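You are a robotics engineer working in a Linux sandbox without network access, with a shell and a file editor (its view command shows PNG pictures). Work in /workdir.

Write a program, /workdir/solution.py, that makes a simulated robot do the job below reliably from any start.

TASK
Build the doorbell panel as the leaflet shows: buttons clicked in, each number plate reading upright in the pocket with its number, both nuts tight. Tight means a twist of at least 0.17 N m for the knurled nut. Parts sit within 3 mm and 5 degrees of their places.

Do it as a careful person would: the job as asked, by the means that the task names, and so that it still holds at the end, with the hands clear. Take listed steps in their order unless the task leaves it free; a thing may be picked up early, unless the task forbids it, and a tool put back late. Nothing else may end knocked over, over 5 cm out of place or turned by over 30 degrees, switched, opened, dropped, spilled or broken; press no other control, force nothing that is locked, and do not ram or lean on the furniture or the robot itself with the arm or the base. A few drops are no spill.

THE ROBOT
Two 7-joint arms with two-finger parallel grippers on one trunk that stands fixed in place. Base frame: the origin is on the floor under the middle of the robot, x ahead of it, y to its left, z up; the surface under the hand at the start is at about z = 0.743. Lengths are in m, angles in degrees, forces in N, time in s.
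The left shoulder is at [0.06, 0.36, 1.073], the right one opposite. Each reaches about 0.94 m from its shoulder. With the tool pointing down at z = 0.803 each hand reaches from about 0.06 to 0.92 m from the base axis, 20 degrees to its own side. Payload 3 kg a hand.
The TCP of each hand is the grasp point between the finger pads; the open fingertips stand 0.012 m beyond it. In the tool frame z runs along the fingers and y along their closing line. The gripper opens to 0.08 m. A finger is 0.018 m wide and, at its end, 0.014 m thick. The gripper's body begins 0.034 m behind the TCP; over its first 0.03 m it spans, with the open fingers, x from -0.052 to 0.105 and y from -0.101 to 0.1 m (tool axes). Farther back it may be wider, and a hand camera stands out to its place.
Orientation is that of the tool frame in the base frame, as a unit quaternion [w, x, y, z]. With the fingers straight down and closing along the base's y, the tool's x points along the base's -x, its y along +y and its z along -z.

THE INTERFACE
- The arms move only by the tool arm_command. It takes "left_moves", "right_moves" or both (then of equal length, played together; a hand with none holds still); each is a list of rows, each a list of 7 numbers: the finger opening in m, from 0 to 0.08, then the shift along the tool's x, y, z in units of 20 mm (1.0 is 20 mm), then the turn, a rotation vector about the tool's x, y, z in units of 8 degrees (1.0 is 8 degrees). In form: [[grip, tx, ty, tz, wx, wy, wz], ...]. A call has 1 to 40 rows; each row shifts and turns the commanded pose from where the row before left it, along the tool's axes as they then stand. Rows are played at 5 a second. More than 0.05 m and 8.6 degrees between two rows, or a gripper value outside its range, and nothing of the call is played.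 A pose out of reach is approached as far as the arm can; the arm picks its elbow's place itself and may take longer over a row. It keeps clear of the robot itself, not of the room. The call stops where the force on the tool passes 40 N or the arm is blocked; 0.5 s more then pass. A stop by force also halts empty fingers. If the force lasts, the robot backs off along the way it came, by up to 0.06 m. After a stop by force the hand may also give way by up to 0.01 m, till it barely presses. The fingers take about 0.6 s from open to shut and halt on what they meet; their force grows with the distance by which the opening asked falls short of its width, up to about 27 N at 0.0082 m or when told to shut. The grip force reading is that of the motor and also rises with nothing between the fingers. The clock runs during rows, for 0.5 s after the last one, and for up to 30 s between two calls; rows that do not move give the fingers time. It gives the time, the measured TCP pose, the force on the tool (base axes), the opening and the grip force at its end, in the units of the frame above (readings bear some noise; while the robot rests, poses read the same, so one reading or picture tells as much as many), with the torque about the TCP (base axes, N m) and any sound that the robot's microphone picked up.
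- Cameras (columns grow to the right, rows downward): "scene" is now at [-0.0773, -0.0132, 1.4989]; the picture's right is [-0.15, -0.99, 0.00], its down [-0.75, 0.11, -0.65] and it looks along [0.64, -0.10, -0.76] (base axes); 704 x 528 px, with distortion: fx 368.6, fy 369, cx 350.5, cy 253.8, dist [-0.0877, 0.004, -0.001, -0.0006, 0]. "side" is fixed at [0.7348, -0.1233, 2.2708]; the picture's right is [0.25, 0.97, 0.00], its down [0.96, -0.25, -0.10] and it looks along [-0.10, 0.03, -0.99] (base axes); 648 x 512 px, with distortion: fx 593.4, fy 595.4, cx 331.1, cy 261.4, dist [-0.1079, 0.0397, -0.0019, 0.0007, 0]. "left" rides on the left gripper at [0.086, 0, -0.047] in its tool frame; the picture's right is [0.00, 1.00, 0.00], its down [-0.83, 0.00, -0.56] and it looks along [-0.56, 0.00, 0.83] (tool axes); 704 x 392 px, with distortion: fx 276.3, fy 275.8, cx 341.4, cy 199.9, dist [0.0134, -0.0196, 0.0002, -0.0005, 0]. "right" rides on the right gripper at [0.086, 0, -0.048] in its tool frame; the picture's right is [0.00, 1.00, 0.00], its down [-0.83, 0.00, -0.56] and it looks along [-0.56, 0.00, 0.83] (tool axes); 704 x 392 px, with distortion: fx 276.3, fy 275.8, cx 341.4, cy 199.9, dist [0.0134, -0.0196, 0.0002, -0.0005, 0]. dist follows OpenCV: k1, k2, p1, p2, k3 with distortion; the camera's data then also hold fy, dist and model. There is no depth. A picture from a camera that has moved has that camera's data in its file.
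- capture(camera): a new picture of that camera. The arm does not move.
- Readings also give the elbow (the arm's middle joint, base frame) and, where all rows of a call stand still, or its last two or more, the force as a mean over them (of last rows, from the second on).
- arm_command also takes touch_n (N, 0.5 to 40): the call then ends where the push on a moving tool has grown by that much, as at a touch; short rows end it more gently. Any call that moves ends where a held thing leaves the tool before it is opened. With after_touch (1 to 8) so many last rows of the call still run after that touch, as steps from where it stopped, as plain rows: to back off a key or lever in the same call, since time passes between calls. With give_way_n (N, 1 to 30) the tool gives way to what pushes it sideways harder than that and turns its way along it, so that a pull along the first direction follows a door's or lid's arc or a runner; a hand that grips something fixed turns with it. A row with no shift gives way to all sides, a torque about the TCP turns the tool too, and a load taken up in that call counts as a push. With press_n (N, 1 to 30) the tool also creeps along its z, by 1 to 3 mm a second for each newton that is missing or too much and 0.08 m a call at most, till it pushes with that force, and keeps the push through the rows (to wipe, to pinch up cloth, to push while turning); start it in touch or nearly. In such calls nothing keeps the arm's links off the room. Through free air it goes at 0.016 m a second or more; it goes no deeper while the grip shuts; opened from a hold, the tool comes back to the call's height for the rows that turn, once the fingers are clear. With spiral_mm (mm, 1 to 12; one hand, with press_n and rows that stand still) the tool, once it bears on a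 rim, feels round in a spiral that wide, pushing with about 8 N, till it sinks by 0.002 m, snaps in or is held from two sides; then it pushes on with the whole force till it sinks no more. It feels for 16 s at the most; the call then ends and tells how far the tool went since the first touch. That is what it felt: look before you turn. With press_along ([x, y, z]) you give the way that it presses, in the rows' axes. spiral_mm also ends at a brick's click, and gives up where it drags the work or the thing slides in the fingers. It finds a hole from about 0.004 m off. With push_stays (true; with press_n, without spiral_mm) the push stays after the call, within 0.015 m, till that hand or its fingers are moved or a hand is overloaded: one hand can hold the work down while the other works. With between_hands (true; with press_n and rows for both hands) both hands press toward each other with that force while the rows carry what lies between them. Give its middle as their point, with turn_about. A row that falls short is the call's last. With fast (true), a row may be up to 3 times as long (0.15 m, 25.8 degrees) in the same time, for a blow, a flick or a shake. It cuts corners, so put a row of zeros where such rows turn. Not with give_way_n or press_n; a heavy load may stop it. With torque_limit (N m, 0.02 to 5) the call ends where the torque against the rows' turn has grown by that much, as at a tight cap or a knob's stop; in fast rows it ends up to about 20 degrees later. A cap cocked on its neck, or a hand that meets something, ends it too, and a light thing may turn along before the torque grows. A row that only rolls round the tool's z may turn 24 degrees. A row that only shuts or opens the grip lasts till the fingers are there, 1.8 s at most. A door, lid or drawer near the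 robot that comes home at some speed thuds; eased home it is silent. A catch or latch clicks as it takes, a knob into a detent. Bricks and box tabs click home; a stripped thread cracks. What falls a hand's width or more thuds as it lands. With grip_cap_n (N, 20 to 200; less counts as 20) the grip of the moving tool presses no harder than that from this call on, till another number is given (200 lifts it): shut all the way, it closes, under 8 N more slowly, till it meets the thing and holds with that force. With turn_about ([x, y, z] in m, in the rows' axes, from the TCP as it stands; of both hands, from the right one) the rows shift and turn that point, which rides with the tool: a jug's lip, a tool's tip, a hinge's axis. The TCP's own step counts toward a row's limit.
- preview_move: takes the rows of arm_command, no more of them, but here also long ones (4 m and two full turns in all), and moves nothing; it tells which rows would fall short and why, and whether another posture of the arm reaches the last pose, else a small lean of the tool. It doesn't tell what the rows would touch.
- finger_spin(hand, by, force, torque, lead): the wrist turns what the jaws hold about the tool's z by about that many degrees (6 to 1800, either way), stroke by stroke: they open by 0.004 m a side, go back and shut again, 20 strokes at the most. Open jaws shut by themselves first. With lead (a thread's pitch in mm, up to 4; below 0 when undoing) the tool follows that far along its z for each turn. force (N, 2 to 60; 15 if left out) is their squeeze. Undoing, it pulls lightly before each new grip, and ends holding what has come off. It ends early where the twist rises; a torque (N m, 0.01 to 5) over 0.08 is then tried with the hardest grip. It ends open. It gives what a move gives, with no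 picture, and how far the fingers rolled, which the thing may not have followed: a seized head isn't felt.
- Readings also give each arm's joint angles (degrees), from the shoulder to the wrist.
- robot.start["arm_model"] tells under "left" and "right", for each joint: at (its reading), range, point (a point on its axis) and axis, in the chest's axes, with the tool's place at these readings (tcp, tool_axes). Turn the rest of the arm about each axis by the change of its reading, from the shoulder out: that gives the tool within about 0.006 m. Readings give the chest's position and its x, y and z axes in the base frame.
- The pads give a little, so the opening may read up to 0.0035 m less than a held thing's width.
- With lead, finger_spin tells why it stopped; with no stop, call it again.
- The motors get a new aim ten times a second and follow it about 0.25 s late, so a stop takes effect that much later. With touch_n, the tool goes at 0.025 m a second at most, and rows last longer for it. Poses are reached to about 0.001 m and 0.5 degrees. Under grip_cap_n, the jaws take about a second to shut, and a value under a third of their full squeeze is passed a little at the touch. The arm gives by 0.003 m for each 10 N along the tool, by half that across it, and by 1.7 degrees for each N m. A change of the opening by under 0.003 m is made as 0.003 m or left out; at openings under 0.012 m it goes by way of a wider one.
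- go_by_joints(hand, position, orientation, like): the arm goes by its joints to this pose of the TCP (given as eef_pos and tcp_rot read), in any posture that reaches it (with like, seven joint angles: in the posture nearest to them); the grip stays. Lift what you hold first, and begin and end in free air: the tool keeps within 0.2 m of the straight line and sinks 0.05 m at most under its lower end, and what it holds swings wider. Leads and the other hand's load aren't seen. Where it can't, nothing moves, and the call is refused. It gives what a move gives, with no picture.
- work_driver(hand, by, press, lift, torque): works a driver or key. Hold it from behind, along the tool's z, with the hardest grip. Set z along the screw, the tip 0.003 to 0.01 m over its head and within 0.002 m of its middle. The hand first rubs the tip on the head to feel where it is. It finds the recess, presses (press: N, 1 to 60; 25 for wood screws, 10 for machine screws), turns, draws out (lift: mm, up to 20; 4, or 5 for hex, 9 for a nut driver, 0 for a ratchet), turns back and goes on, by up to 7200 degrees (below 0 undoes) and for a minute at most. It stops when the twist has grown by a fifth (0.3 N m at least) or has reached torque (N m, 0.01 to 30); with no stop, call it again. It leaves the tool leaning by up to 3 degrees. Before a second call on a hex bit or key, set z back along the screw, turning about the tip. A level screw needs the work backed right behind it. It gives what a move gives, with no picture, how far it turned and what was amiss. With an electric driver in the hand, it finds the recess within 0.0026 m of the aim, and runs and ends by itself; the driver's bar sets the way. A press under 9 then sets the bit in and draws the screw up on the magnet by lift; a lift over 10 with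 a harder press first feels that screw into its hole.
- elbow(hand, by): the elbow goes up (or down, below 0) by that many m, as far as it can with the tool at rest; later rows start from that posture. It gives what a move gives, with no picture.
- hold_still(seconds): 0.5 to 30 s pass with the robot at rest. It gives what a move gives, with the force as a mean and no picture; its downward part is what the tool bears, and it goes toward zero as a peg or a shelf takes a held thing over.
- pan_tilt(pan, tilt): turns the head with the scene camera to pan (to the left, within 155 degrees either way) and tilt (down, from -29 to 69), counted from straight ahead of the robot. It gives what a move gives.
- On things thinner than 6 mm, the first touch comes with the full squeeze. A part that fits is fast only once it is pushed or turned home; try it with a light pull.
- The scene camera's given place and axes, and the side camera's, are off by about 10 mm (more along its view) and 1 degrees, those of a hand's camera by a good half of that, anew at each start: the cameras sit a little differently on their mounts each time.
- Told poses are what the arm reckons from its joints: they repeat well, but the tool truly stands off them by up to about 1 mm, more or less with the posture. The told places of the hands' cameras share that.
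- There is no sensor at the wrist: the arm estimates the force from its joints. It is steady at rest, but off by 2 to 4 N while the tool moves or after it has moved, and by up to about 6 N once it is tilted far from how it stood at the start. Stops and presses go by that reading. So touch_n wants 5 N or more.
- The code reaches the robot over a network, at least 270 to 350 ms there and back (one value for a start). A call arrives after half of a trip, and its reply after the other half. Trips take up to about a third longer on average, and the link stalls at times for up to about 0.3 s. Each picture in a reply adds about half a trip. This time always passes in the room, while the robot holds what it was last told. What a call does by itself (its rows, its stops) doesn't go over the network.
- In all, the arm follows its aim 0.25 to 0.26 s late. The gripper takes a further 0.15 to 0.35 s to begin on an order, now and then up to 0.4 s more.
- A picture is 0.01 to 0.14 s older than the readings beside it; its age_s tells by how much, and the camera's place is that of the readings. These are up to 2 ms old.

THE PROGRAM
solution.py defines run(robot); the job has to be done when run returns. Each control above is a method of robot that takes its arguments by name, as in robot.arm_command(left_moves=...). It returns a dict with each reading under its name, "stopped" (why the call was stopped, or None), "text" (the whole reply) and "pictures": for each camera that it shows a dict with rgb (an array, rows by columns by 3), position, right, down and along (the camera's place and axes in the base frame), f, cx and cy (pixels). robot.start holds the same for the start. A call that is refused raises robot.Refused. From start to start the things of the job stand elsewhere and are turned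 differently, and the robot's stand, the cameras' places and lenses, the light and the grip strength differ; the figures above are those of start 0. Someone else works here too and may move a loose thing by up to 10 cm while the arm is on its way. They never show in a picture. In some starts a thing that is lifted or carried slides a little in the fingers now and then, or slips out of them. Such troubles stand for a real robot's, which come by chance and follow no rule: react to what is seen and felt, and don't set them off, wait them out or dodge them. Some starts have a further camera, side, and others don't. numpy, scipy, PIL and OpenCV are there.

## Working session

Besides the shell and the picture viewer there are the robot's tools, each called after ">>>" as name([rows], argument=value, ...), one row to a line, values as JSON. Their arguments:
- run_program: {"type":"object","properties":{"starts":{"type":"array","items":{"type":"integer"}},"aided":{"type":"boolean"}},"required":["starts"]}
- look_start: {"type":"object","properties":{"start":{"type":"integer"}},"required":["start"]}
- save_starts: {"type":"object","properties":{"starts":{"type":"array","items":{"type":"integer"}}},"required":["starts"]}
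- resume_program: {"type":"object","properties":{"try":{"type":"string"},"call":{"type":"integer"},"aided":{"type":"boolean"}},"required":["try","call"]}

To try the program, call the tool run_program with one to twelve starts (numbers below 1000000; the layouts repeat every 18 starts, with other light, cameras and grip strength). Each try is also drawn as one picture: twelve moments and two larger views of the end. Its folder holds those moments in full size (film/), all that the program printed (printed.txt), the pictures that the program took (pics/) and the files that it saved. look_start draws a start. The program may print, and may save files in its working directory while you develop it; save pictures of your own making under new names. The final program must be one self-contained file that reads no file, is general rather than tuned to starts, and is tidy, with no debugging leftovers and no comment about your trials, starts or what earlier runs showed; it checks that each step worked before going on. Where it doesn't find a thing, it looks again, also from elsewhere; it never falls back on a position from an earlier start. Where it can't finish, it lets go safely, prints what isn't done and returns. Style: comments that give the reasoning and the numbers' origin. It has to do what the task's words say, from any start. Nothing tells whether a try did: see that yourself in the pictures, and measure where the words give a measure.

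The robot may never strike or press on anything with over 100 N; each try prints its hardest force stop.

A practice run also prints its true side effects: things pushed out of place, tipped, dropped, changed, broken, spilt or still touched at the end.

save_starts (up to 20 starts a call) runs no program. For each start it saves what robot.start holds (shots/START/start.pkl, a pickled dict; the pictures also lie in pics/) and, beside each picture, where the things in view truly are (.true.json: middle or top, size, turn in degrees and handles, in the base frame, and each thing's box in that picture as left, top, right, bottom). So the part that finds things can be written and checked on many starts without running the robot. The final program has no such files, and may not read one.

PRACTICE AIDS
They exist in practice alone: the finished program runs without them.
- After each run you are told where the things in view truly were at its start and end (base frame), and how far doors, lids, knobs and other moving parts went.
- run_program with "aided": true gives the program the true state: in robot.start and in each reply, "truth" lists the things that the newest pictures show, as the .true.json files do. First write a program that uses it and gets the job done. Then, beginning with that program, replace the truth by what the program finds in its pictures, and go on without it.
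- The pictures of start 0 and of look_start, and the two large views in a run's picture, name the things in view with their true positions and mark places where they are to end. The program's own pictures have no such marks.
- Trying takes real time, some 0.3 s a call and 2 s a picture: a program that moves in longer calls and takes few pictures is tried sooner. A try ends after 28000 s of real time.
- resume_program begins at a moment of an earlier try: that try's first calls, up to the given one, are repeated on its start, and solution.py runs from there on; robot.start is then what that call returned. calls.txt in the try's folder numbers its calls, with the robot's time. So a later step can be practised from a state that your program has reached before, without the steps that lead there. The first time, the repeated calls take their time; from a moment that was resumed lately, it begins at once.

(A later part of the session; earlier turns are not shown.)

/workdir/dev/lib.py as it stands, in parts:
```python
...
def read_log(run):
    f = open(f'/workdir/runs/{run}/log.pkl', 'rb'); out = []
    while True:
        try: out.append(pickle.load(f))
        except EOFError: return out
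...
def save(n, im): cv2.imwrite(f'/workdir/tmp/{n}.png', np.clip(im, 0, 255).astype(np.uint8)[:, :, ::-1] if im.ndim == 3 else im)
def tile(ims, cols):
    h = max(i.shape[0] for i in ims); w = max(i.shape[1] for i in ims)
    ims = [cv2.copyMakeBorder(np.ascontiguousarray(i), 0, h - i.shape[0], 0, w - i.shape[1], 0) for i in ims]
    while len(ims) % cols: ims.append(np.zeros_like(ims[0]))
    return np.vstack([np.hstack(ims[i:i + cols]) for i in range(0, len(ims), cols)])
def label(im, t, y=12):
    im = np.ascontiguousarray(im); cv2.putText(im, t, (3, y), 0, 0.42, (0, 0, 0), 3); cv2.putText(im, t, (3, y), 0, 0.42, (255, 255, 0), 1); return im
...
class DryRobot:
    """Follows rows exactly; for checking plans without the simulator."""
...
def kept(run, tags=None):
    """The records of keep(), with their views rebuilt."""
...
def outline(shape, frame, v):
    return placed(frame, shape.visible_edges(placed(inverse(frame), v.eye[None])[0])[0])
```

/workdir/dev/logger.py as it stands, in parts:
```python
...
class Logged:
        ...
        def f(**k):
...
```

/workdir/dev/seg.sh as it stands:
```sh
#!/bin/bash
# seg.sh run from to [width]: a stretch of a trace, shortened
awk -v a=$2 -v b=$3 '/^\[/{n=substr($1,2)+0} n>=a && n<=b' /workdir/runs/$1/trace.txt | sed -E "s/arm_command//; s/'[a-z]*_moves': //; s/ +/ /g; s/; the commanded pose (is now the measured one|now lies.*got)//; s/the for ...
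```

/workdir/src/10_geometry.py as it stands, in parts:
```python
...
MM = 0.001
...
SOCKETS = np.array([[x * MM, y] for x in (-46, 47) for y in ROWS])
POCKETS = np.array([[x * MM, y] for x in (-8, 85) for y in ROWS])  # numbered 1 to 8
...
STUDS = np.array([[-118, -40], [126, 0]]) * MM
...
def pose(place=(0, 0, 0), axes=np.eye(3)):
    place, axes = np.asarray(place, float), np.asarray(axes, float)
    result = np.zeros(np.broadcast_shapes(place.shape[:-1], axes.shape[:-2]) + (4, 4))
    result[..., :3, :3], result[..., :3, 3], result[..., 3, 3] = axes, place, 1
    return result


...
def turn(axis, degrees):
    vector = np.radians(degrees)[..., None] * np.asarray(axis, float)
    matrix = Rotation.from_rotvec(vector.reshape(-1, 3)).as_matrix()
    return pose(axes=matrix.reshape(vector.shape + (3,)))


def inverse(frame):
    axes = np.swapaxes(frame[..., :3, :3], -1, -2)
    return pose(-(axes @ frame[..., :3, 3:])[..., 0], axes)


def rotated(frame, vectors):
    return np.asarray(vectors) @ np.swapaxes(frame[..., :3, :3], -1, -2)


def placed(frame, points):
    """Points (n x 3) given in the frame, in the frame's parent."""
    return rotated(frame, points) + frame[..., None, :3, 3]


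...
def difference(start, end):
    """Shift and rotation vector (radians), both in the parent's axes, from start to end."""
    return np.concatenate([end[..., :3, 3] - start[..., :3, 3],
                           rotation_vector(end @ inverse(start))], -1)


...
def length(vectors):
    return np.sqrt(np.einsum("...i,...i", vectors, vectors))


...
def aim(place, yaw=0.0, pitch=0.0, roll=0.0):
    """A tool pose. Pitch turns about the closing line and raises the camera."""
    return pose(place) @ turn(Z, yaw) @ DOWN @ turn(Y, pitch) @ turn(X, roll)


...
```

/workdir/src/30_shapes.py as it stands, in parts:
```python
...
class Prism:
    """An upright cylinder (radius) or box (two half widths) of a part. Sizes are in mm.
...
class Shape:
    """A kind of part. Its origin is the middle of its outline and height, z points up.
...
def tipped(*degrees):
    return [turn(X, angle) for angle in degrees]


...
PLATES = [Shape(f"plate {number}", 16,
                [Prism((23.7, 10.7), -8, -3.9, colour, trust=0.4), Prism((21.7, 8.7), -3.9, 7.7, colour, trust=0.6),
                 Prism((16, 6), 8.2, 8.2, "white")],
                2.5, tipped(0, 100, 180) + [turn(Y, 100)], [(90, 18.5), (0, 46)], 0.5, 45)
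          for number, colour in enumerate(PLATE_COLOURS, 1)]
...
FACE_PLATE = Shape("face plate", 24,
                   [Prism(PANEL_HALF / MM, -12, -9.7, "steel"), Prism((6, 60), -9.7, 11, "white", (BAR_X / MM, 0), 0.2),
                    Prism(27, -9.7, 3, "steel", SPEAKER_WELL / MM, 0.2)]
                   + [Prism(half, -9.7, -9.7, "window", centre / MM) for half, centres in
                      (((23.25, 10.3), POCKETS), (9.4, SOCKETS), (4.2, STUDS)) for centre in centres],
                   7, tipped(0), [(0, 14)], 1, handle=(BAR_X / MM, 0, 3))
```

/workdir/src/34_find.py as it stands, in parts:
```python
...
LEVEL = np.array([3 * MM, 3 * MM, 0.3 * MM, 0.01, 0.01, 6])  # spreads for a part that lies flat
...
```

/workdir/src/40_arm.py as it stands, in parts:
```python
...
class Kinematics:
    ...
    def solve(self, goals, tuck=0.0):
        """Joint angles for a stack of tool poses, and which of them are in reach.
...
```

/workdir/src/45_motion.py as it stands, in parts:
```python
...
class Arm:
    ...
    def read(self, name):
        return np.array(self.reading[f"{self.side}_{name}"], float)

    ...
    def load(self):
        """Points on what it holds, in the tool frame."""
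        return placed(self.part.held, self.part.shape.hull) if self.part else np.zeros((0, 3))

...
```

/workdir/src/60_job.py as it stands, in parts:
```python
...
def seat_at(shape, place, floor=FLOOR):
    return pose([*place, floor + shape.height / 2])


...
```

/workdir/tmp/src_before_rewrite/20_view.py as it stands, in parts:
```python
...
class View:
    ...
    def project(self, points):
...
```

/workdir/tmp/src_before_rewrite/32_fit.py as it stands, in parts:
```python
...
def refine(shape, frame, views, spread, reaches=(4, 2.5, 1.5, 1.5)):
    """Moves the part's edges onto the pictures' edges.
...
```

```bash
cd /workdir && cat > tmp/a.py <<'E'
exec(open('/workdir/dev/lib.py').read())
ims=[]
for s in (13,14,16,5,6,8):
    for r in kept(f'023_start{s}',['hover']):
        if r['name']!='face plate': continue
        v=r['views'][0]; f=r['frame']
        g=refine(FACE_PLATE,f,[v],np.array([3*MM,3*MM,3*MM,2,2,2]),(6,4,2.5,1.5,1.5))
        print(s,'assumed',f[:3,3]*1000,'diff',difference(f,g)*[1000,1000,1000,57.3,57.3,57.3])
        t=[x for x in (v.truth or []) if 'face' in str(x.get('name',''))] if isinstance(v.truth,list) else v.truth
        if s==13: print(str(v.truth)[:600])
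        im=np.ascontiguousarray(v.rgb.copy()).astype(np.uint8)
        for p in v.project(outline(FACE_PLATE,f,v)): cv2.circle(im,(int(p[0]*8),int(p[1]*8)),6,(255,0,0),-1,cv2.LINE_AA,3)
        ims.append(label(im,str(s)))
save('a',tile(ims,2))
E
python3 tmp/a.py
```

```text
13 assumed [-0.501 -0.73  43.574] diff [-0.155 -0.146 -0.355  0.229 -0.537  0.341]
[{'name': 'round speaker', 'centre': [0.598, -0.511, 0.775], 'size': [0.046, 0.046, 0.016], 'yaw': 167.0, 'tilt': 0, 'foot_top_z': [0.767, 0.783]}, {'name': 'number plate', 'centre': [0.557, -0.582, 0.775], 'size': [0.048, 0.022, 0.016], 'yaw': -133.0, 'tilt': 0, 'foot_top_z': [0.767, 0.783]}, {'name': 'number plate', 'centre': [0.531, -0.557, 0.775], 'size': [0.048, 0.022, 0.016], 'yaw': -133.0, 'tilt': 0, 'foot_top_z': [0.767, 0.783]}, {'name': 'number plate', 'centre': [0.504, -0.533, 0.775], 'size': [0.048, 0.022, 0.016], 'yaw': -133.0, 'tilt': 0, 'foot_top_z': [0.767, 0.783]}, {'name': 'n
14 assumed [ 0.718 -0.268 43.221] diff [ 0.86   0.047 -1.036  0.29  -2.347 -0.396]
16 assumed [-0.037 -0.097 45.321] diff [-0.332  0.183 -0.208  0.005  0.157  0.186]
5 assumed [ 0.108  0.178 43.2  ] diff [ 0.074  0.19  -0.286  0.057  0.028  0.053]
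6 assumed [-0.605  0.228 43.569] diff [ 0.272  0.054 -0.281  0.05   0.07  -0.093]
8 assumed [-0.09  -1.257 43.728] diff [ 0.317  0.303 -0.39   0.117 -0.925 -0.33 ]
```

View /workdir/tmp/a.png

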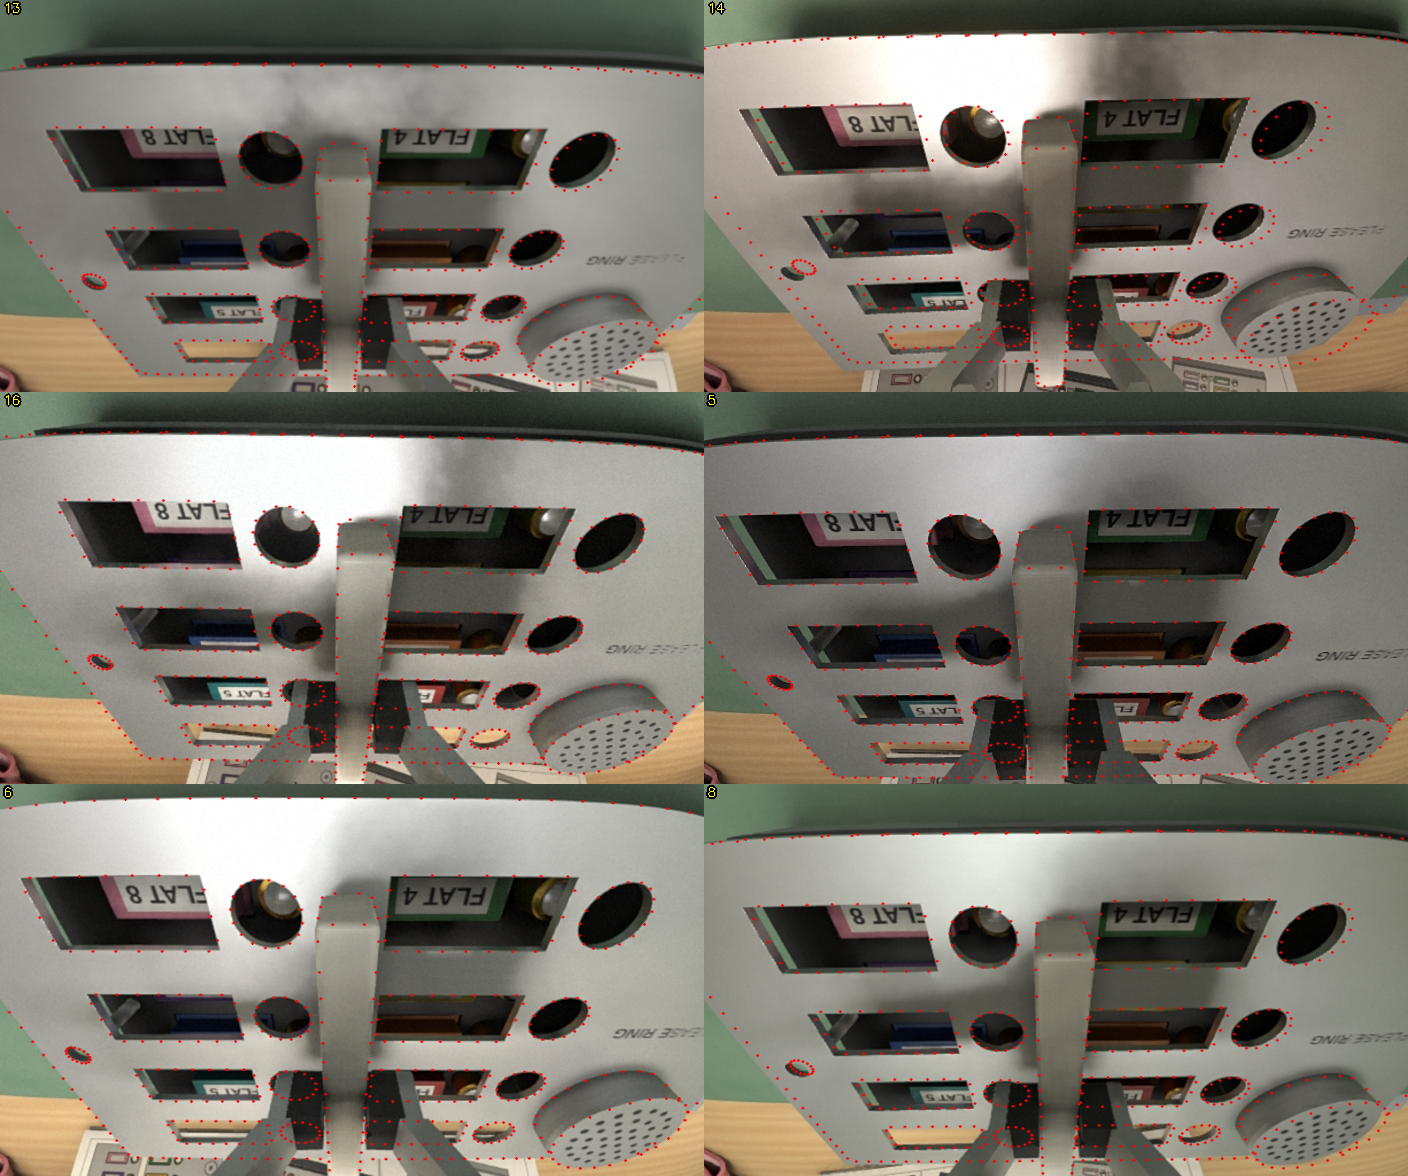

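```bash
cd /workdir && bash dev/seg.sh 023_start14 511 528 420; echo; bash dev/seg.sh 023_start6 519 531 420
```

```text
[511 1024s] {1} [0.4582, 0.4114, 0.7737] F [1.5, -0.9, -0.3] gap 0.0129 32.7  | 
[512 1026s] {4} [0.4583, 0.4121, 0.7919] F [0.6, -0.3, -3.4] gap 0.0129 33.3  | 
[513 1030s] {17} [0.5992, 0.1192, 0.8477] F [-0.6, -0.6, -2.5] gap 0.0129 33.1  | 
[514 1032s] {4} [0.5984, 0.1197, 0.8335] F [-0.5, -0.4, -1.8] gap 0.0129 33.1  | 
[515 1035s] {16, 'touch_n': 10} [0.5984, 0.1205, 0.8174] F [0.4, 0.6, 0.4] gap 0.0129 32.5  | {'stopped in row 11': "touch"}
[515 1035s] inserted face plate short 14.5 [-0.945 0.2235]
[516 1036s] {4} [0.598, 0.1187, 0.8339] F [0.6, 0.0, -2.8] gap 0.0129 33.1  | 
[517 1036s] SLIP 2.0
[519 1040s] {17, 'touch_n': 10} [0.5991, 0.1204, 0.8189] F [0.3, 0.7, -2.0] gap 0.0129 33.5  | {'stopped in row 11': "touch"}
[519 1040s] inserted face plate short 14.0 [-0.7682 0.9083]
[520 1044s] {3, 'press_n': 10, 'spiral_mm': 1.5} [0.5984, 0.1197, 0.8115] F [1.1, 0.9, -2.6] gap 0.0129 32.9  | {'the left tool went since the first touch': '[-0.0007, 0.0001, -0.0072]', 'stopped in row 3': 'it sank and bears again, or is held from two sides'}
[520 1044s] spiral 1.5 short 6.6 [-0.1525 0.1359]
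[521 1062s] {3, 'press_n': 10, 'spiral_mm': 3.5} [0.5988, 0.1179, 0.7983] F [6.1, 3.4, 3.7] gap 0.0129 33.0  | {'the left tool went since the first touch': '[-0.0003, -0.0023, -0.0047]'}
[521 1062s] spiral 3.5 short -6.3 [1.6746 0.3363]
[522 1064s] {1} [0.5988, 0.118, 0.7984] F [0.3, 0.2, -0.6] gap 0.0178 0.0  | 
[523 1066s] {5} [0.5962, 0.1155, 0.8191] F [-0.2, 0.2, -0.1] gap 0.0178 0.1  | {'heard': 'pop'}
[524 1068s] {1} [0.5962, 0.1156, 0.819] F [-0.5, 0.1, 0.1] gap 0.0 25.9  | 
[525 1069s] {3} [0.5983, 0.1194, 0.8216] F [0.5, -0.7, 0.0] gap 0.0 25.7  | 
[526 1071s] {8, 'touch_n': 6} [0.5983, 0.1198, 0.8122] F [0.3, 0.6, 0.2] gap 0.0 25.4  | {'stopped in row 7': "touch"}
[526 1071s] top 6 [-0.2626 -0.2018 -0.0203] None
[527 1073s] {4} [0.5981, 0.12, 0.8321] F [0.9, -0.5, -0.1] gap 0.0 25.2  | 
[527 1073s] === STEP 18 nut
[528 1075s] {6} [0.6427, 0.126, 0.9425] F [0.6, -0.1, -0.3] gap 0.0801 0.0  | 

[519 1046s] {4} [0.6861, -0.0129, 0.8279] F [2.2, -0.8, -3.0] gap 0.0129 24.2  | 
[520 1050s] {16, 'touch_n': 10} [0.6863, -0.0128, 0.808] F [2.2, -0.8, -1.4] gap 0.0129 24.7  | {'stopped in row 13': "touch"}
[520 1050s] inserted face plate short 10.7 [0.3893 0.3892]
[521 1052s] {5} [0.6861, -0.0118, 0.8288] F [1.4, -0.6, -3.8] gap 0.0129 24.9  | 
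[522 1052s] SLIP 0.5
[524 1056s] {17, 'touch_n': 10} [0.6861, -0.0131, 0.8078] F [0.9, 0.0, 0.8] gap 0.0129 24.9  | {'stopped in row 14': "touch"}
[524 1056s] inserted face plate short 10.8 [0.6723 0.1656]
[525 1073s] {3, 'press_n': 10, 'spiral_mm': 1.5} [0.6886, -0.0101, 0.8028] F [-1.8, -0.8, 7.3] gap 0.0133 25.1  | {'the left tool went since the first touch': '[0.0025, 0.0024, -0.0048]'}
[525 1073s] spiral 1.5 short 4.8 [-2.1113 2.9016]
[526 1080s] {3, 'press_n': 10, 'spiral_mm': 3.5} [0.6879, -0.0116, 0.7961] F [1.5, 1.1, 3.2] gap 0.014 26.6  | {'the left tool went since the first touch': '[-0.0007, -0.0014, -0.0069]', 'stopped in row 3': 'it sank and bears again, or is held from two sides'}
[526 1080s] spiral 3.5 short -1.1 [-0.6669 2.0847]
[527 1081s] {1} [0.6875, -0.0117, 0.796] F [1.3, -0.9, 0.3] gap 0.0187 0.1  | 
[528 1083s] {5} [0.6885, -0.0116, 0.8165] F [0.5, -1.4, -0.9] gap 0.0187 0.0  | 
[529 1084s] {1} [0.6884, -0.0117, 0.8164] F [0.4, -1.5, -1.0] gap 0.0 19.5  | 
[530 1086s] {3} [0.6865, -0.0119, 0.8165] F [1.4, -0.7, -0.4] gap 0.0 19.9  | 
[531 1088s] {8, 'touch_n': 6} [0.6863, -0.0127, 0.8073] F [2.5, -0.5, 0.9] gap 0.0 19.9  | {'stopped in row 7': "touch"}
[531 1088s] top 6 [ 0.2902 -0.0662 0.4938] None
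```

```bash
cd /workdir && cat > tmp/a.py <<'E'
exec(open('/workdir/dev/lib.py').read())
for s,ns in ((14,(520,521)),(6,(525,526)),(8,(572,)),(13,(549,))):
    L=[e for e in read_log(f'023_start{s}') if not isinstance(e[2],str)]
    for n in ns:
        o=L[n][2]; print(s,n,{k:v for k,v in o.items() if k not in L[0][2] and k!='text'}, o['stopped'])
# plates in their pockets at the final look
for s in (0,10,17,2,3,13,14,16,5,6,8):
    r=kept(f'023_start{s}',['final'])[0]; vs=r['views']
    f=refine(FACE_PLATE,seat_at(FACE_PLATE,(0,0),0),vs,LEVEL,(6,4,2.5,1.5))
    d=difference(seat_at(FACE_PLATE,(0,0),0),f)*[1000,1000,1000,57,57,57]
    print(s,'face',d[[0,1,2,5]].round(1),end=' ')
    for p,k in zip(PLATES,POCKETS):
        lab=Shape('l',16,[Prism((21.7, 8.7), 0, 7.7, 'red', trust=0.6),Prism((16, 6), 8.2, 8.2, "white")],2.5,tipped(0),[],0)
        g=refine(lab,seat_at(p,k),vs,LEVEL,(4,2.5,1.5)); d=difference(seat_at(p,k),g)*[1000,1000,1000,57,57,57]
        print(d[[0,1,5]].round(1),end='')
    print()
E
python3 tmp/a.py
```

```text
14 520 {'left_mean force': [0.03, 1.81, 4.64], 'right_mean force': [0.14, 0.3, 1.72], "left joints allow a turn about the tool's z of": [280.0, -120.0], 'the left tool went since the first touch': [-0.0007, 0.0001, -0.0072], 'stopped in row 3 (left hand)': 'it sank and bears again, or is held from two sides; the commanded pose is now the measured one'} stopped in row 3 (left hand): it sank and bears again, or is held from two sides; the commanded pose is now the measured one
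14 521 {'left_mean force': [0.56, 0.1, 4.5], 'right_mean force': [0.22, -0.13, 1.66], "left joints allow a turn about the tool's z of": [280.0, -120.0], 'the left tool went since the first touch': [-0.0003, -0.0023, -0.0047]} None
6 525 {'left_mean force': [1.57, -1.88, 5.47], 'right_mean force': [0.22, -1.45, -0.49], "left joints allow a turn about the tool's z of": [270.0, -100.0], 'the left tool went since the first touch': [0.0025, 0.0024, -0.0048], 'stops so far': '1, the hardest at 42 N'} None
6 526 {'left_mean force': [0.33, -0.93, 4.82], 'right_mean force': [0.0, -1.3, -0.37], "left joints allow a turn about the tool's z of": [270.0, -90.0], 'the left tool went since the first touch': [-0.0007, -0.0014, -0.0069], 'stops so far': '1, the hardest at 42 N', 'stopped in row 3 (left hand)': 'it sank and bears again, or is held from two sides; the commanded pose is now the measured one'} stopped in row 3 (left hand): it sank and bears again, or is held from two sides; the commanded pose is now the measured one
8 572 {'left_mean force': [-2.15, -0.14, 5.27], 'right_mean force': [1.53, 0.91, -0.16], "left joints allow a turn about the tool's z of": [270.0, -110.0], 'the left tool went since the first touch': [-0.0019, 0.001, -0.0037], 'stops so far': '1, the hardest at 44 N'} None
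13 549 {'left_mean force': [0.76, 0.15, 0.4], 'right_mean force': [-1.51, 0.68, 3.53], "right joints allow a turn about the tool's z of": [140.0, -270.0], 'the right tool went since the first touch': [0.0003, 0.0014, -0.0022], 'stops so far': '1, the hardest at 40 N', 'stopped in row 3 (right hand)': 'the force on the tool passed its limit at 40 N (the readings are from after the stop); the commanded pose is now the measured one'} stopped in row 3 (right hand): the force on the tool passed its limit at 40 N (the readings are from after the stop); the commanded pose is now the measured one
0 face [ 0.1  0.1  0.8 -0.2] [ 1.   0.4 -0.3][ 0.6  0.7 -0.2][ 0.1  0.5 -0.2][ 0.2 -0.5 -0. ][ 0.6  0.  -0.3][ 0.7  0.5 -0.1][ 0.4  0.5 -0.2][ 0.4  0.1 -0.1]
10 face [ 1.3 -1.   0.2 -0. ] [ 0.2 -0.3 -0.1][ 0.5 -0.2 -0.5][ 0.1 -0.1 -0.1][ 1.1 -0.6 -0.3][ 0.3 -0.5 -0.3][ 0.6 -0.3 -0.1][ 0.2 -1.2 -0.2][ 0.1 -1.2 -0.1]
17 face [ 0.5  1.1  0.5 -0.1] [0.3 1.  0.2][ 0.   0.6 -0. ][ 0.   0.3 -0. ][0.  0.4 1.1][ 0.6  0.8 -0.2][ 1.1  0.8 -0. ][ 0.9  0.7 -0.4][ 0.6  0.  -0. ]
2 face [ 0.6 -0.4  0.5  0.1] [-0.  -0.5  0.5][ 0.1 -0.6  0.3][-0.   0.3  0.3][ 0.4 -0.6  0.2][-0.1  0.2  0.1][ 0.  -0.4 -0.1][0.1 0.4 0.1][-0.1 -0.4  0.3]
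3 face [-0.   0.2  0.4 -0.2] [ 0.2 -0.3  0.2][-0.1 -0.8 -0.2][ 0.6 -0.5  0.2][ 0.4 -0.8 -0.5][ 0.5 -0.6 -0.5][ 0.8 -0.8 -0.1][ 0.3 -1.1  0.3][ 0.3 -1.  -0.2]
13 face [-0.6  0.3  0.8 -0.6] [ 0.7  0.2 -0.1][ 0.4  0.2 -0. ][0.2 0.4 0.1][-0.2  0.3 -0.4][ 0.8 -0.1 -0.8][ 0.3 -0.1 -0.3][ 0.1  0.  -0.4][-0.3  0.1 -0.7]
14 face [ 2.9 -1.1  0.3  0.3] [ 1.3 -0.1  0.5][1.5 0.  0.1][ 2.1 -0.4  0.6][2.1 0.  0.4][ 1.5  0.7 -0.1][1.8 0.6 0.2][2.  0.7 0.5][2.2 0.6 0.3]
16 face [4.  1.2 0.6 1.6] [1.4 1.  2. ][2.7 0.8 0.3][-2.1  0.9  2. ][-0.8  0.9  1.9][ 1.6  1.8 -0.3][2.4 1.9 0.7][-1.5  1.   2.6][-1.   0.5  1.6]
5 face [0.8 0.  0.4 0.1] [0.5 0.  0.3][0.2 0.1 0.2][0.6 0.2 0.1][ 0.1 -0.4 -0.1][ 0.1  0.2 -0.3][ 0.6  0.2 -0.3][ 0.3  0.3 -0.1][ 0.8  0.4 -0. ]
6 face [-0.5  1.   0.7  0.6] [-0.4  1.  -0.8][ 0.   1.1 -0.5][-0.5  0.8 -0.7][-0.7  1.3 -0.4][-0.6  1.4  0.1][-0.6  1.4 -0.5][-0.4  1.2  0.6][-0.6  1.2  0.3]
8 face [-0.  -0.9  0.7 -0.3] [ 1.3  0.  -0.2][ 1.4 -0.  -0.2][ 1.1  0.1 -0.1][ 1.   0.2 -0.2][ 1.3 -0.5  0.5][ 1.1 -0.2 -0.5][ 0.8 -0.3 -0.5][ 0.6 -0.4 -0.4]
```

```bash
cd /workdir && python3 dev/report.py 023 | cut -c1-420; for r in runs/023* runs/02[0-2]*; do echo -n "$r "; grep -E "finger_spin|spun" $r/trace.txt | sed -E "s/.*'hand': '(l|r).* q \[([^,]*),([^,]*),([^,]*),([^,]*),([^,]*),([^,]*),.*/\1 q4\5 q6\7/; s/.*spun//" | tr '\n' ' ' | sed -E 's/([0-9]\.[0-9])[0-9]+/\1/g; s/ +/ /g'; echo; done
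```

```text
023_start0 snaps 8  |10 F40@345 |15 slip-0.5 |16 !plate 8 has been moved@534 |18 slip0.0 spin1070 spin1070 TW+39 |19 spin1080 spin1080 TW+56
023_start2 snaps 8  |3 F40@147 |5 F40@186 |9 slip0.5 |18 spin1060 spin1060 TW+60 |19 spin1080 spin1080 TW+13
023_start3 snaps 8  |18 spin1060 spin1060 TW+70 |19 spin1070 spin1070 TW+32
023_start5 snaps 8  |0 !speaker has been moved@78 !speaker isn't where it was@83 |2 F40@146 |10 slip0.5 |11 slip0.5 sp1.5>0.1 |12 P(0.5,0.5,0.0) |17 slip0.0 |18 spin1060 spin1060 TW+45 |19 spin1070 spin1070 TW+12
023_start6 snaps 8  |3 F40@190 |10 slip-0.5 |12 slip-0.5 |14 slip0.0 |15 slip-0.5 |17 slip0.5 sp1.5>4.8 sp3.5>-1.1 |18 P(-0.5,1.8,0.6) spin1050 spin1050 TW+76 |19 slip-0.5 sp1.5>-0.8 spin1070 spin1070 TW+43
023_start8 snaps 8  |2 F40@127 |4 !button has been moved@157 !button isn't where it was@162 |17 slip0.5 sp1.5>-1.7 |18 P(-0.4,0.5,0.2) slip0.0 sp1.5>-0.5 spin1050 spin1050 TW+58 |19 P(-0.8,0.1,0.3) slip5.5 spin1070 spin1070 TW+25
023_start10 snaps 8  |13 !plate 5 slipped out of fingers@418 |18 spin1060 spin1060 TW+40 |19 spin1070 spin1070 TW+36
023_start13 snaps 9  |-1 look_at the left arm didn't @38 |6 HEARD pop@227 |7 P(0.1,-0.4,-0.3) slip0.0 |17 slip0.0 F40@549 sp1.5>-1.6 |18 P(-0.6,0.6,-0.6) spin1080 spin1080 TW+23 |19 spin1090 spin1090 TW+35
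023_start14 snaps 8  |0 slip-0.5 |7 !button slipped out of fingers@221 |8 !button slipped out of fingers@290 |17 slip2.0 sp1.5>6.6 sp3.5>-6.3 HEARD pop@523 |18 P(2.3,-0.1,0.2) slip0.0 sp1.5>-0.2 spin1050 spin1050 TW-80 spin1050 TW+7 |19 P(2.5,-0.8,0.5) slip-0.5 sp1.5>-1.7 spin1070 spin1070 TW+29
023_start15 snaps 8  |0 !speaker slipped out of fingers@99 |10 !fingers didn't close on plate 2@326 !plate 2 isn't where it was@331 |13 !plate 5 slipped out of fingers@437 !plate 5 slipped out of fingers@573
023_start16 snaps 8  |2 slip-0.5 |12 !plate 4 has been moved@423 !plate 4 isn't where it was@428 |17 slip0.0 |18 slip0.5 sp1.5>-0.8 spin545 spin684 spin0 spin685 TW-80 spin1050 TW-80 spin103 TW+7 |19 P(3.8,1.4,1.7) spin1160 spin1042 TW+4
023_start17 snaps 8  |1 slip-0.5 sp1.5>-0.7 |2 P(0.1,0.3,-0.0) |3 slip-0.5 |11 slip-1.5 |12 slip-0.5 sp1.5>-0.1 |13 P(0.3,0.7,-0.1) |14 slip-0.5 |18 spin1070 spin1070 TW+34 |19 spin1080 spin1080 TW+15
runs/023_start0 r q4 106 q6 38 [ 0.7 0.2 15.8 ] r q4 106 q6 38 [ 1.1 0.0 13.2] r q4 124 q6 31 [ 0.0 0.4 16.9 ] r q4 124 q6 31 [ 0.7 0.0 14.2] 
runs/023_start10 r q4 76 q6 51 [-0.1 -0.3 16.3] r q4 77 q6 50 [ 0.6 -0.5 13.8] r q4 98 q6 41 [ 0.0 -0.5 17.0] r q4 98 q6 41 [-0.6 -0.2 14.0] 
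runs/023_start13 r q4 134 q6 25 [ 1.0 -0.6 16.8] r q4 133 q6 26 [ 0.4 -0.5 12.7] r q4 141 q6 25 [ 0.6 0.0 16.7] r q4 140 q6 26 [ 0.6 -0.5 13.4] 
runs/023_start14 r q4 53 q6 62 [-1.9 0.3 16.3 ] r q4 56 q6 59 [-1.0 0.0 13.4] r q4 55 q6 60 [-0.6 -0.1 12.4] r q4 98 q6 42 [-1.2 0.8 16.5] r q4 98 q6 40 [-1.3 0.8 13.4] 
runs/023_start15 
runs/023_start16 r q4 34 q6 83 [-0.5 -2.0 13.1] r q4 46 q6 63 [ 6.2 -4.2 14.7] r q4 32 q6 71 [-0.3 1.1 23.5] r q4 44 q6 64 [ 5.8 -4.4 13.6] r q4 45 q6 64 [ 6.0 -5.0 13.9 ] r q4 38 q6 69 [ 4.4 -0.9 14.9] l q4 74 q6 57 [-0.9 0.2 15.2] l q4 76 q6 52 [-1.1 -0.3 13.7] 
runs/023_start17 r q4 95 q6 41 [ 0.1 0.3 16.4] r q4 95 q6 41 [ 0.6 0.2 13.5] r q4 116 q6 34 [-0.3 0.3 17.4] r q4 116 q6 32 [ 0.6 -0.2 13.5] 
runs/023_start2 r q4 85 q6 46 [ 0.3 0.8 18.2] r q4 85 q6 46 [ 0.7 0.8 13.8] r q4 111 q6 36 [ 1.6 -0.4 16.6 ] r q4 111 q6 36 [ 0.7 -0.0 13.0] 
runs/023_start3 r q4 84 q6 48 [-0.4 0.3 15.3] r q4 85 q6 46 [ 0.4 -0.6 11.9] r q4 107 q6 38 [ 0.8 -0.8 15.1] r q4 107 q6 38 [ 0.1 -1.1 12.0 ] 
runs/023_start5 r q4 70 q6 55 [-0.2 0.3 16.3] r q4 71 q6 53 [ 0.1 -0.5 14.1] r q4 96 q6 43 [ 0.1 -0.0 17.0] r q4 96 q6 42 [ 0.1 -0.0 13.0] 
runs/023_start6 r q4 70 q6 52 [ 0.5 0.8 18.3] r q4 70 q6 52 [-0.0 0.1 13.6] r q4 94 q6 43 [ 0.6 -1.8 16.6] r q4 94 q6 43 [ 0.0 -1.7 13.8] 
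runs/023_start8 r q4 57 q6 59 [ 1.0 0.6 17.2] r q4 58 q6 58 [ 1.4 0.4 14.3] r q4 98 q6 40 [ 1.6 -1.1 17.0 ] r q4 98 q6 40 [ 1.9 -1.6 12.8] 
runs/020_start1 r q4 88 q6 45 1010.0 [ 0.7 -0.6 14.9] l q4 117 q6 40 1130.0 [ 2.5 0.3 14.6] l q4 63 q6 61 1060.0 [ 2.4 -0.3 15.0] r q4 106 q6 38 1100.0 [ 6.1 1.1 15.9] 
runs/020_start12 l q4 125 q6 40 1140.0 [ 0.3 0.8 14.6] 
runs/020_start4 r q4 66 q6 56 1010.0 [ 0.5 -0.6 14.7] 
runs/020_start7 r q4 88 q6 44 1020.0 [ 0.3 -2.4 14.2] 
runs/021_start12 l q4 126 q6 36 [ 0.8 0.8 18.1 ] l q4 126 q6 34 [ 0.5 -0.0 14.1] l q4 128 q6 29 [ 0.1 -0.3 13.7] l q4 127 q6 33 [-0.1 -0.2 16.4] r q4 116 q6 37 [-0.1 -0.0 16.1] r q4 117 q6 34 [-2.8 0.5 15.1] 
runs/022_start4 
```

```bash
cd /workdir && cat dev/t_plan.py dev/layouts.py; python3 - <<'E'
import pickle,numpy as np
LAY,PAN=pickle.load(open('/workdir/tmp/layouts.pkl','rb'))
print(sorted(LAY),sorted(PAN))
E
```

```text
"""Dry run of the planner with perfect perception."""
exec(open('/workdir/dev/lib.py').read())
VERBOSE[0]='-v' in sys.argv
LAY,PANELS=pickle.load(open('/workdir/tmp/layouts.pkl','rb')); SH={s.name:s for s in KIT}
Arm.look=lambda a: 'view'
class Dry(Job):
    def inspect(s,arm,part):
        n=[s.look_at(arm,part.place,.15,arm.easy_heading(part.place),15,r) for r in (-20,20)]
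        if not all(n): s.story+='(noview)'
        s.story+='!'*bool(s.troubles)
    def pick(s,part,move):
        arm=move.arm; arm.grip=move.opening; arm.travel(move.grasp@shift(z=-APPROACH),move.grasp); arm.glide(move.grasp)
        part.held=squared(part.shape,inverse(arm.tool)@part.frame); s.inventory.loose.remove(part); arm.part=part; s.t0=part.tilt; arm.rise(.02)
        s.story+=arm.side[0]; s.lean=angle_between(move.grasp[:3,2],-Z)
    def set_down(s,arm):
        part=arm.part; Job.set_down(s,arm); tilt,fall=landing(part.shape,part.frame); s.story+='[%s %.0f/%.0f>%.0f]'%(part.shape.name,s.t0,s.lean,part.tilt)
        axis=unit(np.cross(Z,part.frame[:3,2])); part.frame=lowered(part.shape,nudged(part.frame,np.r_[0,0,0,axis*np.radians(tilt-part.tilt)]))
    def press_home(s,arm,*a): arm.rise(.01); return True
    def tighten(s,arm,part,seat):
        f=arm.easy_heading(seat[:3,3])+45; arm.go(aim(seat[:3,3]+.035*Z,f),aim(seat[:3,3]+TIP*Z,f))
        for d in (-170,120):
            path=arm.aimed@turn(Z,-np.linspace(0,d,25)); q,ok=arm.kinematics.follow(arm.read('joint angles'),arm.panel@path); s.story+='<%.2f>'%arm.room_around(q,ok|True).min()
        return True
for n in [int(a) for a in sys.argv[1:] if a.isdigit()] or sorted(PANELS):
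    r=DryRobot(n); job=Dry(r); job.story=''; t=time.time(); L=LAY[n%18]
    arms=[Arm(r,s,job.room,PANELS[n]) for s in ('left','right')]; arms[0].other,arms[1].other=arms[1],arms[0]
    [a.choose_rest() for a in arms]; job.room.margin=.015; job.room.leaflet=L['leaflet']; job.inventory.loose=[Part(SH[a],f) for a,f in L['parts']]
    job.arms=[a for a in arms if all(a.viewpoint((0.025,0,0),*l) is not None for l in CALIBRATION_LOOKS[:2])]
    for a in job.arms: a.ready=True
    try:
        for shape,seat in STEPS: job.fit(shape,seat)
    except Trouble as e: job.story+=' FAILED '+str(e)
    print(n,[a.shoulder[:2].round(2).tolist() for a in arms],len(job.arms),job.story,'cpu %.0f sim %.0f postures %d'%(time.time()-t,r.t,getattr(r,'postures',0)),flush=True)
"""Stores the surveyed parts of the gathered runs, and the panel's pose for each saved start."""
exec(open('/workdir/dev/lib.py').read())
out={}
for run in GATHER:
    vs,truth=gathered(run); vs=[v for v in vs if not v.calib]
    room=Room(); room.leaflet=find_leaflet(vs); inv=Inventory(room); inv.search(vs,[BENCH[0],(.62,.35)])
    out[int(run.split('start')[1])]=dict(leaflet=room.leaflet,parts=[(p.shape.name,p.frame) for p in inv.loose],truth=truth); print(run,len(inv.loose))
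panels={}
for d in glob.glob('/workdir/shots/*'):
    n=int(d.split('/')[-1])
    if n%18 not in out: continue
    T=json.load(open(sorted(glob.glob(d+'/pics/*scene.true.json'))[0])); T=T['things'] if isinstance(T,dict) and 'things' in T else T
    f=[t for t in T if t['name']=='face plate']; sp=[t for t in T if 'speaker' in t['name']]
    if not f or not sp: print('skip',n); continue
    tr=out[n%18]['truth']; a,b=np.array(f[0]['centre']),np.array(sp[0]['centre']); u,v=b-a,tr[0][1]-tr[9][1]
    if abs(length(u)-length(v))>.006: print('differs',n,length(u)-length(v))
    R=turn(Z,np.degrees(np.arctan2(u[1],u[0])-np.arctan2(v[1],v[0]))); panels[n]=pose(a-rotated(R,tr[9][1]))@R
pickle.dump((out,panels),open('/workdir/tmp/layouts.pkl','wb')); print(len(panels))
[0, 1, 2, 3, 4, 6, 7, 8, 9, 10, 11, 13, 14, 16] [0, 1, 2, 3, 4, 6, 7, 8, 9, 10, 11, 13, 14, 16, 18, 19, 20, 21, 22, 24, 25, 26, 27, 28, 29, 31, 32, 34, 36, 37, 38, 39, 40, 42, 43, 44, 45, 46, 47, 49, 50, 52, 54, 55, 56, 57, 58, 60, 61, 62, 63, 64, 65, 67, 68, 70, 72, 73, 74, 75, 76, 78, 79, 80, 81, 82, 83, 85, 103, 121, 1000, 1001, 5000, 99999]
```

```bash
cd /workdir && cat > dev/layouts2.py <<'E'
"""Adds layouts from runs' first checkpoints."""
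exec(open('/workdir/dev/lib.py').read())
out,panels=pickle.load(open('/workdir/tmp/layouts.pkl','rb'))
for run in ('023_start5','020_start12','023_start15','023_start17'):
    st=pickle.load(open(f'/workdir/runs/{run}/state_0.pkl','rb')); k=int(run.split('start')[1])
    out[k]=dict(leaflet=st['leaflet'],parts=[(n,f) for n,f,_ in st['loose']]); print(run,len(st['loose']))
    P={n:f[:3,3] for n,f in out[k]['parts']}
    for d in glob.glob('/workdir/shots/*'):
        n=int(d.split('/')[-1])
        if n%18!=k: continue
        T=json.load(open(sorted(glob.glob(d+'/pics/*scene.true.json'))[0])); T=T['things'] if isinstance(T,dict) and 'things' in T else T
        f=[t for t in T if t['name']=='face plate']; sp=[t for t in T if 'speaker' in t['name']]
        if not f or not sp: print('skip',n); continue
        a,b=np.array(f[0]['centre']),np.array(sp[0]['centre']); u,v=b-a,P['speaker']-P['face plate']
        if abs(length(u)-length(v))>.006: print('differs',n,length(u)-length(v))
        R=turn(Z,np.degrees(np.arctan2(u[1],u[0])-np.arctan2(v[1],v[0]))); panels[n]=pose(a-rotated(R,P['face plate']))@R
pickle.dump((out,panels),open('/workdir/tmp/layouts.pkl','wb')); print(len(panels))
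E
python3 dev/layouts2.py; cat > tmp/a.py <<'E'
exec(open('/workdir/dev/lib.py').read())
LAY,PANELS=pickle.load(open('/workdir/tmp/layouts.pkl','rb'))
rows=[]
for n,P in PANELS.items():
    r=DryRobot(n); out=[]; sh=[]
    pts=np.r_[np.c_[STUDS,[.012,.012]],np.c_[POCKETS[[0,4]],[.014,.014]],np.c_[SOCKETS[[0,4]],[.015,.015]]]
    for side in ('left','right'):
        k=r.kin[side]; s=placed(inverse(P),k.points)[0]; sh.append(s[:2].round(2).tolist())
        out.append(length((pts-s)[:,:2]))
    rows.append((np.min(out,0),n,sh))
for d,n,sh in sorted(rows,key=lambda r:-r[0].max())[:22]: print(n,n%18,d.round(3),sh)
k=r.kin['right']
for R in (.74,.76,.78,.79,.80,.805,.81,.815):
    g=P@aim(placed(inverse(P),k.points)[0]*[1,1,0]+[0,R,.014]); q,ok=k.solve(g[None]); print(R,q.round(),ok)
E
python3 tmp/a.py
```

```text
023_start5 20
020_start12 20
023_start15 20
023_start17 20
93
15 15 [0.654 0.75  0.776 0.813 0.764 0.797] [[-0.27, -0.68], [0.45, -0.68]]
69 15 [0.654 0.75  0.776 0.813 0.764 0.797] [[-0.27, -0.67], [0.45, -0.68]]
33 15 [0.654 0.75  0.776 0.813 0.764 0.797] [[-0.27, -0.67], [0.45, -0.68]]
51 15 [0.654 0.75  0.776 0.813 0.764 0.796] [[-0.27, -0.67], [0.45, -0.68]]
5001 15 [0.654 0.75  0.776 0.812 0.764 0.796] [[-0.27, -0.67], [0.45, -0.68]]
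99999 9 [0.623 0.753 0.745 0.781 0.733 0.765] [[-0.26, -0.65], [0.46, -0.73]]
27 9 [0.623 0.753 0.745 0.781 0.733 0.765] [[-0.26, -0.65], [0.46, -0.73]]
81 9 [0.623 0.753 0.745 0.781 0.733 0.765] [[-0.26, -0.65], [0.46, -0.73]]
9 9 [0.623 0.753 0.745 0.781 0.733 0.765] [[-0.26, -0.65], [0.46, -0.73]]
63 9 [0.623 0.753 0.745 0.781 0.733 0.765] [[-0.26, -0.65], [0.46, -0.73]]
45 9 [0.623 0.752 0.744 0.78  0.732 0.764] [[-0.26, -0.65], [0.46, -0.73]]
42 6 [0.62  0.681 0.755 0.745 0.737 0.758] [[-0.4, -0.59], [0.32, -0.65]]
78 6 [0.62  0.681 0.756 0.745 0.737 0.758] [[-0.4, -0.59], [0.32, -0.65]]
60 6 [0.62  0.681 0.755 0.745 0.737 0.758] [[-0.4, -0.59], [0.32, -0.65]]
6 6 [0.62  0.681 0.755 0.745 0.737 0.758] [[-0.4, -0.59], [0.32, -0.65]]
24 6 [0.62  0.681 0.756 0.745 0.737 0.758] [[-0.4, -0.59], [0.32, -0.65]]
39 3 [0.702 0.636 0.737 0.7   0.755 0.714] [[-0.39, -0.69], [0.32, -0.6]]
21 3 [0.702 0.636 0.737 0.7   0.755 0.714] [[-0.39, -0.69], [0.32, -0.6]]
57 3 [0.702 0.636 0.737 0.7   0.755 0.714] [[-0.39, -0.69], [0.32, -0.6]]
3 3 [0.702 0.636 0.737 0.7   0.755 0.714] [[-0.39, -0.69], [0.32, -0.6]]
75 3 [0.702 0.636 0.737 0.7   0.755 0.714] [[-0.39, -0.69], [0.32, -0.6]]
41 5 [0.588 0.677 0.724 0.741 0.705 0.754] [[-0.38, -0.57], [0.33, -0.64]]
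0.74 [[ 3. 54.  0. 76. -0. 50.  0.]] [ True]
0.76 [[ 3. 59.  0. 67. -0. 54. -0.]] [ True]
0.78 [[ 3. 64.  0. 57. -0. 59. -0.]] [ True]
0.79 [[ 3. 68.  0. 50. -0. 62. -0.]] [ True]
0.8 [[ 3. 74.  0. 40. -0. 67. -0.]] [ True]
0.805 [[ 3. 80.  0. 27. -0. 73. -0.]] [False]
0.81 [[ 3. 79.  0. 30. -0. 71. -0.]] [False]
0.815 [[ 3. 81.  0. 26. -0. 73. -0.]] [False]
```

```bash
cd /workdir && cat > tmp/a.py <<'E'
exec(open('/workdir/dev/lib.py').read())
LAY,PANELS=pickle.load(open('/workdir/tmp/layouts.pkl','rb'))
for n in range(18):
    P=PANELS[n]; r=DryRobot(n); S=[placed(inverse(P),r.kin[s].points)[0] for s in ('left','right')]
    far=sorted(((min(length((f[:3,3]-s)[:2]) for s in S),nm,f) for nm,f in LAY[n]['parts']),key=lambda t:-t[0])[:3]
    print(n,[s.round(2).tolist() for s in S],[('%.3f'%d,nm,(f[:2,3]*1000).round().tolist(),round(np.degrees(np.arctan2(f[1,0],f[0,0])))) for d,nm,f in far])
print([(nm,(f[:2,3]*1000).round().tolist()) for nm,f in LAY[9]['parts']])
E
python3 tmp/a.py
```

```text
0 [[-0.42, -0.59, 0.29], [0.29, -0.53, 0.29]] [('0.738', 'button', [-321.0, 142.0], -179), ('0.726', 'button', [-486.0, 134.0], 7), ('0.694', 'button', [-430.0, 105.0], -11)]
1 [[-0.42, -0.54, 0.3], [0.3, -0.61, 0.3]] [('0.725', 'plate 1', [406.0, 107.0], -33), ('0.705', 'plate 3', [244.0, 92.0], 83), ('0.682', 'button', [-462.0, 140.0], -150)]
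2 [[-0.36, -0.5, 0.3], [0.36, -0.57, 0.3]] [('0.683', 'plate 3', [242.0, 102.0], 106), ('0.650', 'plate 5', [432.0, 75.0], -37), ('0.644', 'button', [-213.0, 124.0], -10)]
3 [[-0.39, -0.69, 0.29], [0.32, -0.6, 0.29]] [('0.818', 'button', [-408.0, 131.0], 7), ('0.817', 'button', [-238.0, 115.0], -21), ('0.797', 'button', [-316.0, 107.0], -40)]
4 [[-0.27, -0.51, 0.29], [0.45, -0.55, 0.29]] [('0.722', 'plate 6', [194.0, 126.0], 69), ('0.683', 'plate 3', [309.0, 119.0], 116), ('0.668', 'button', [-525.0, 104.0], -28)]
5 [[-0.38, -0.57, 0.29], [0.33, -0.64, 0.29]] [('0.768', 'plate 6', [199.0, 111.0], -51), ('0.763', 'plate 3', [287.0, 117.0], 107), ('0.705', 'button', [-501.0, 130.0], -22)]
6 [[-0.4, -0.59, 0.3], [0.32, -0.65, 0.3]] [('0.766', 'button', [-190.0, 143.0], -180), ('0.760', 'plate 5', [299.0, 108.0], -174), ('0.748', 'nut', [423.0, 89.0], -69)]
7 [[-0.35, -0.6, 0.3], [0.36, -0.56, 0.3]] [('0.719', 'button', [-303.0, 116.0], -35), ('0.707', 'button', [-391.0, 105.0], 2), ('0.699', 'button', [-264.0, 93.0], -52)]
8 [[-0.3, -0.59, 0.3], [0.42, -0.6, 0.3]] [('0.738', 'button', [-307.0, 146.0], 180), ('0.731', 'button', [-342.0, 138.0], -179), ('0.723', 'plate 5', [255.0, 104.0], -20)]
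9 [[-0.26, -0.65, 0.3], [0.46, -0.73, 0.3]] [('0.882', 'plate 8', [191.0, 115.0], 19), ('0.861', 'plate 6', [260.0, 112.0], 4), ('0.851', 'nut', [386.0, 122.0], 0)]
10 [[-0.41, -0.57, 0.29], [0.3, -0.65, 0.29]] [('0.738', 'button', [-206.0, 143.0], -180), ('0.726', 'button', [-260.0, 144.0], 10), ('0.724', 'plate 1', [388.0, 71.0], 98)]
11 [[-0.37, -0.56, 0.3], [0.35, -0.49, 0.3]] [('0.708', 'button', [-338.0, 145.0], 180), ('0.698', 'button', [-233.0, 122.0], -14), ('0.664', 'button', [-435.0, 98.0], 1)]
12 [[-0.31, -0.54, 0.29], [0.41, -0.52, 0.29]] [('0.705', 'button', [-305.0, 162.0], -1), ('0.682', 'button', [-449.0, 126.0], -21), ('0.677', 'plate 6', [200.0, 122.0], 151)]
13 [[-0.36, -0.95, 0.3], [0.17, -0.46, 0.3]] [('0.790', 'button', [-466.0, 12.0], -94), ('0.778', 'button', [-344.0, 125.0], -52), ('0.733', 'button', [-391.0, 16.0], -22)]
14 [[-0.28, -0.51, 0.3], [0.44, -0.59, 0.3]] [('0.752', 'button', [-311.0, 244.0], 31), ('0.725', 'plate 8', [302.0, 120.0], -103), ('0.698', 'plate 5', [390.0, 105.0], 11)]
15 [[-0.27, -0.68, 0.29], [0.45, -0.68, 0.29]] [('0.804', 'plate 6', [332.0, 117.0], 50), ('0.801', 'button', [-356.0, 121.0], -14), ('0.796', 'button', [-315.0, 120.0], -15)]
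16 [[-0.31, -0.59, 0.3], [0.4, -0.65, 0.3]] [('0.776', 'plate 8', [235.0, 107.0], 62), ('0.733', 'button', [-316.0, 148.0], -180), ('0.728', 'button', [-470.0, 125.0], -93)]
17 [[-0.4, -0.53, 0.3], [0.32, -0.56, 0.3]] [('0.678', 'plate 6', [213.0, 110.0], 122), ('0.658', 'plate 3', [330.0, 98.0], 39), ('0.646', 'plate 2', [413.0, 80.0], -159)]
[('face plate', [-307.0, -105.0]), ('plate 1', [238.0, 16.0]), ('plate 2', [199.0, 64.0]), ('plate 3', [280.0, -147.0]), ('plate 4', [230.0, -91.0]), ('plate 5', [337.0, -84.0]), ('plate 6', [260.0, 112.0]), ('plate 7', [461.0, -105.0]), ('plate 8', [191.0, 115.0]), ('speaker', [407.0, 0.0]), ('button', [-223.0, 11.0]), ('button', [-286.0, 4.0]), ('button', [-243.0, 90.0]), ('button', [-355.0, 34.0]), ('button', [-351.0, -1.0]), ('button', [-439.0, 28.0]), ('button', [-360.0, 119.0]), ('button', [-483.0, -52.0]), ('nut', [212.0, -172.0]), ('nut', [386.0, 122.0])]
```

>>> look_start(start=9)

```text
time_s: 0.0
left_eef_pos: [0.4352, 0.2915, 1.0816]
left_tcp_rot: [0.0, 0.0, 1.0, 0.0]
left_force: [0.0, 0.0, 0.0]
left_moment: [0.0, 0.0, 0.0]
left_finger_gap: 0.0801
left_grasp_force: 0.1
left_joint angles: [4.8, -30.1, 5.1, 146.8, 2.9, 63.3, 7.9]
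left_elbow: [-0.0281, 0.36, 1.388]
right_eef_pos: [0.6197, -0.2141, 1.037]
right_tcp_rot: [0.0, 0.0, 1.0, 0.0]
right_force: [0.0, 0.0, 0.0]
right_moment: [0.0, 0.0, 0.0]
right_finger_gap: 0.0801
right_grasp_force: 0.1
right_joint angles: [10.3, 7.1, 4.4, 114.8, -0.6, 58.2, 15.1]
right_elbow: [0.177, -0.332, 1.3768]
chest position: [-0.0002, -0.0, 1.073]
chest axes: [[1.0, 0.0001, 0.0], [-0.0001, 1.0, 0.0], [0.0, 0.0, 1.0]]
pictures: runs/024_start9/pics/000_scene.png, runs/024_start9/pics/000_right.png, runs/024_start9/pics/000_left.png, runs/024_start9/pics/000_side.png
```

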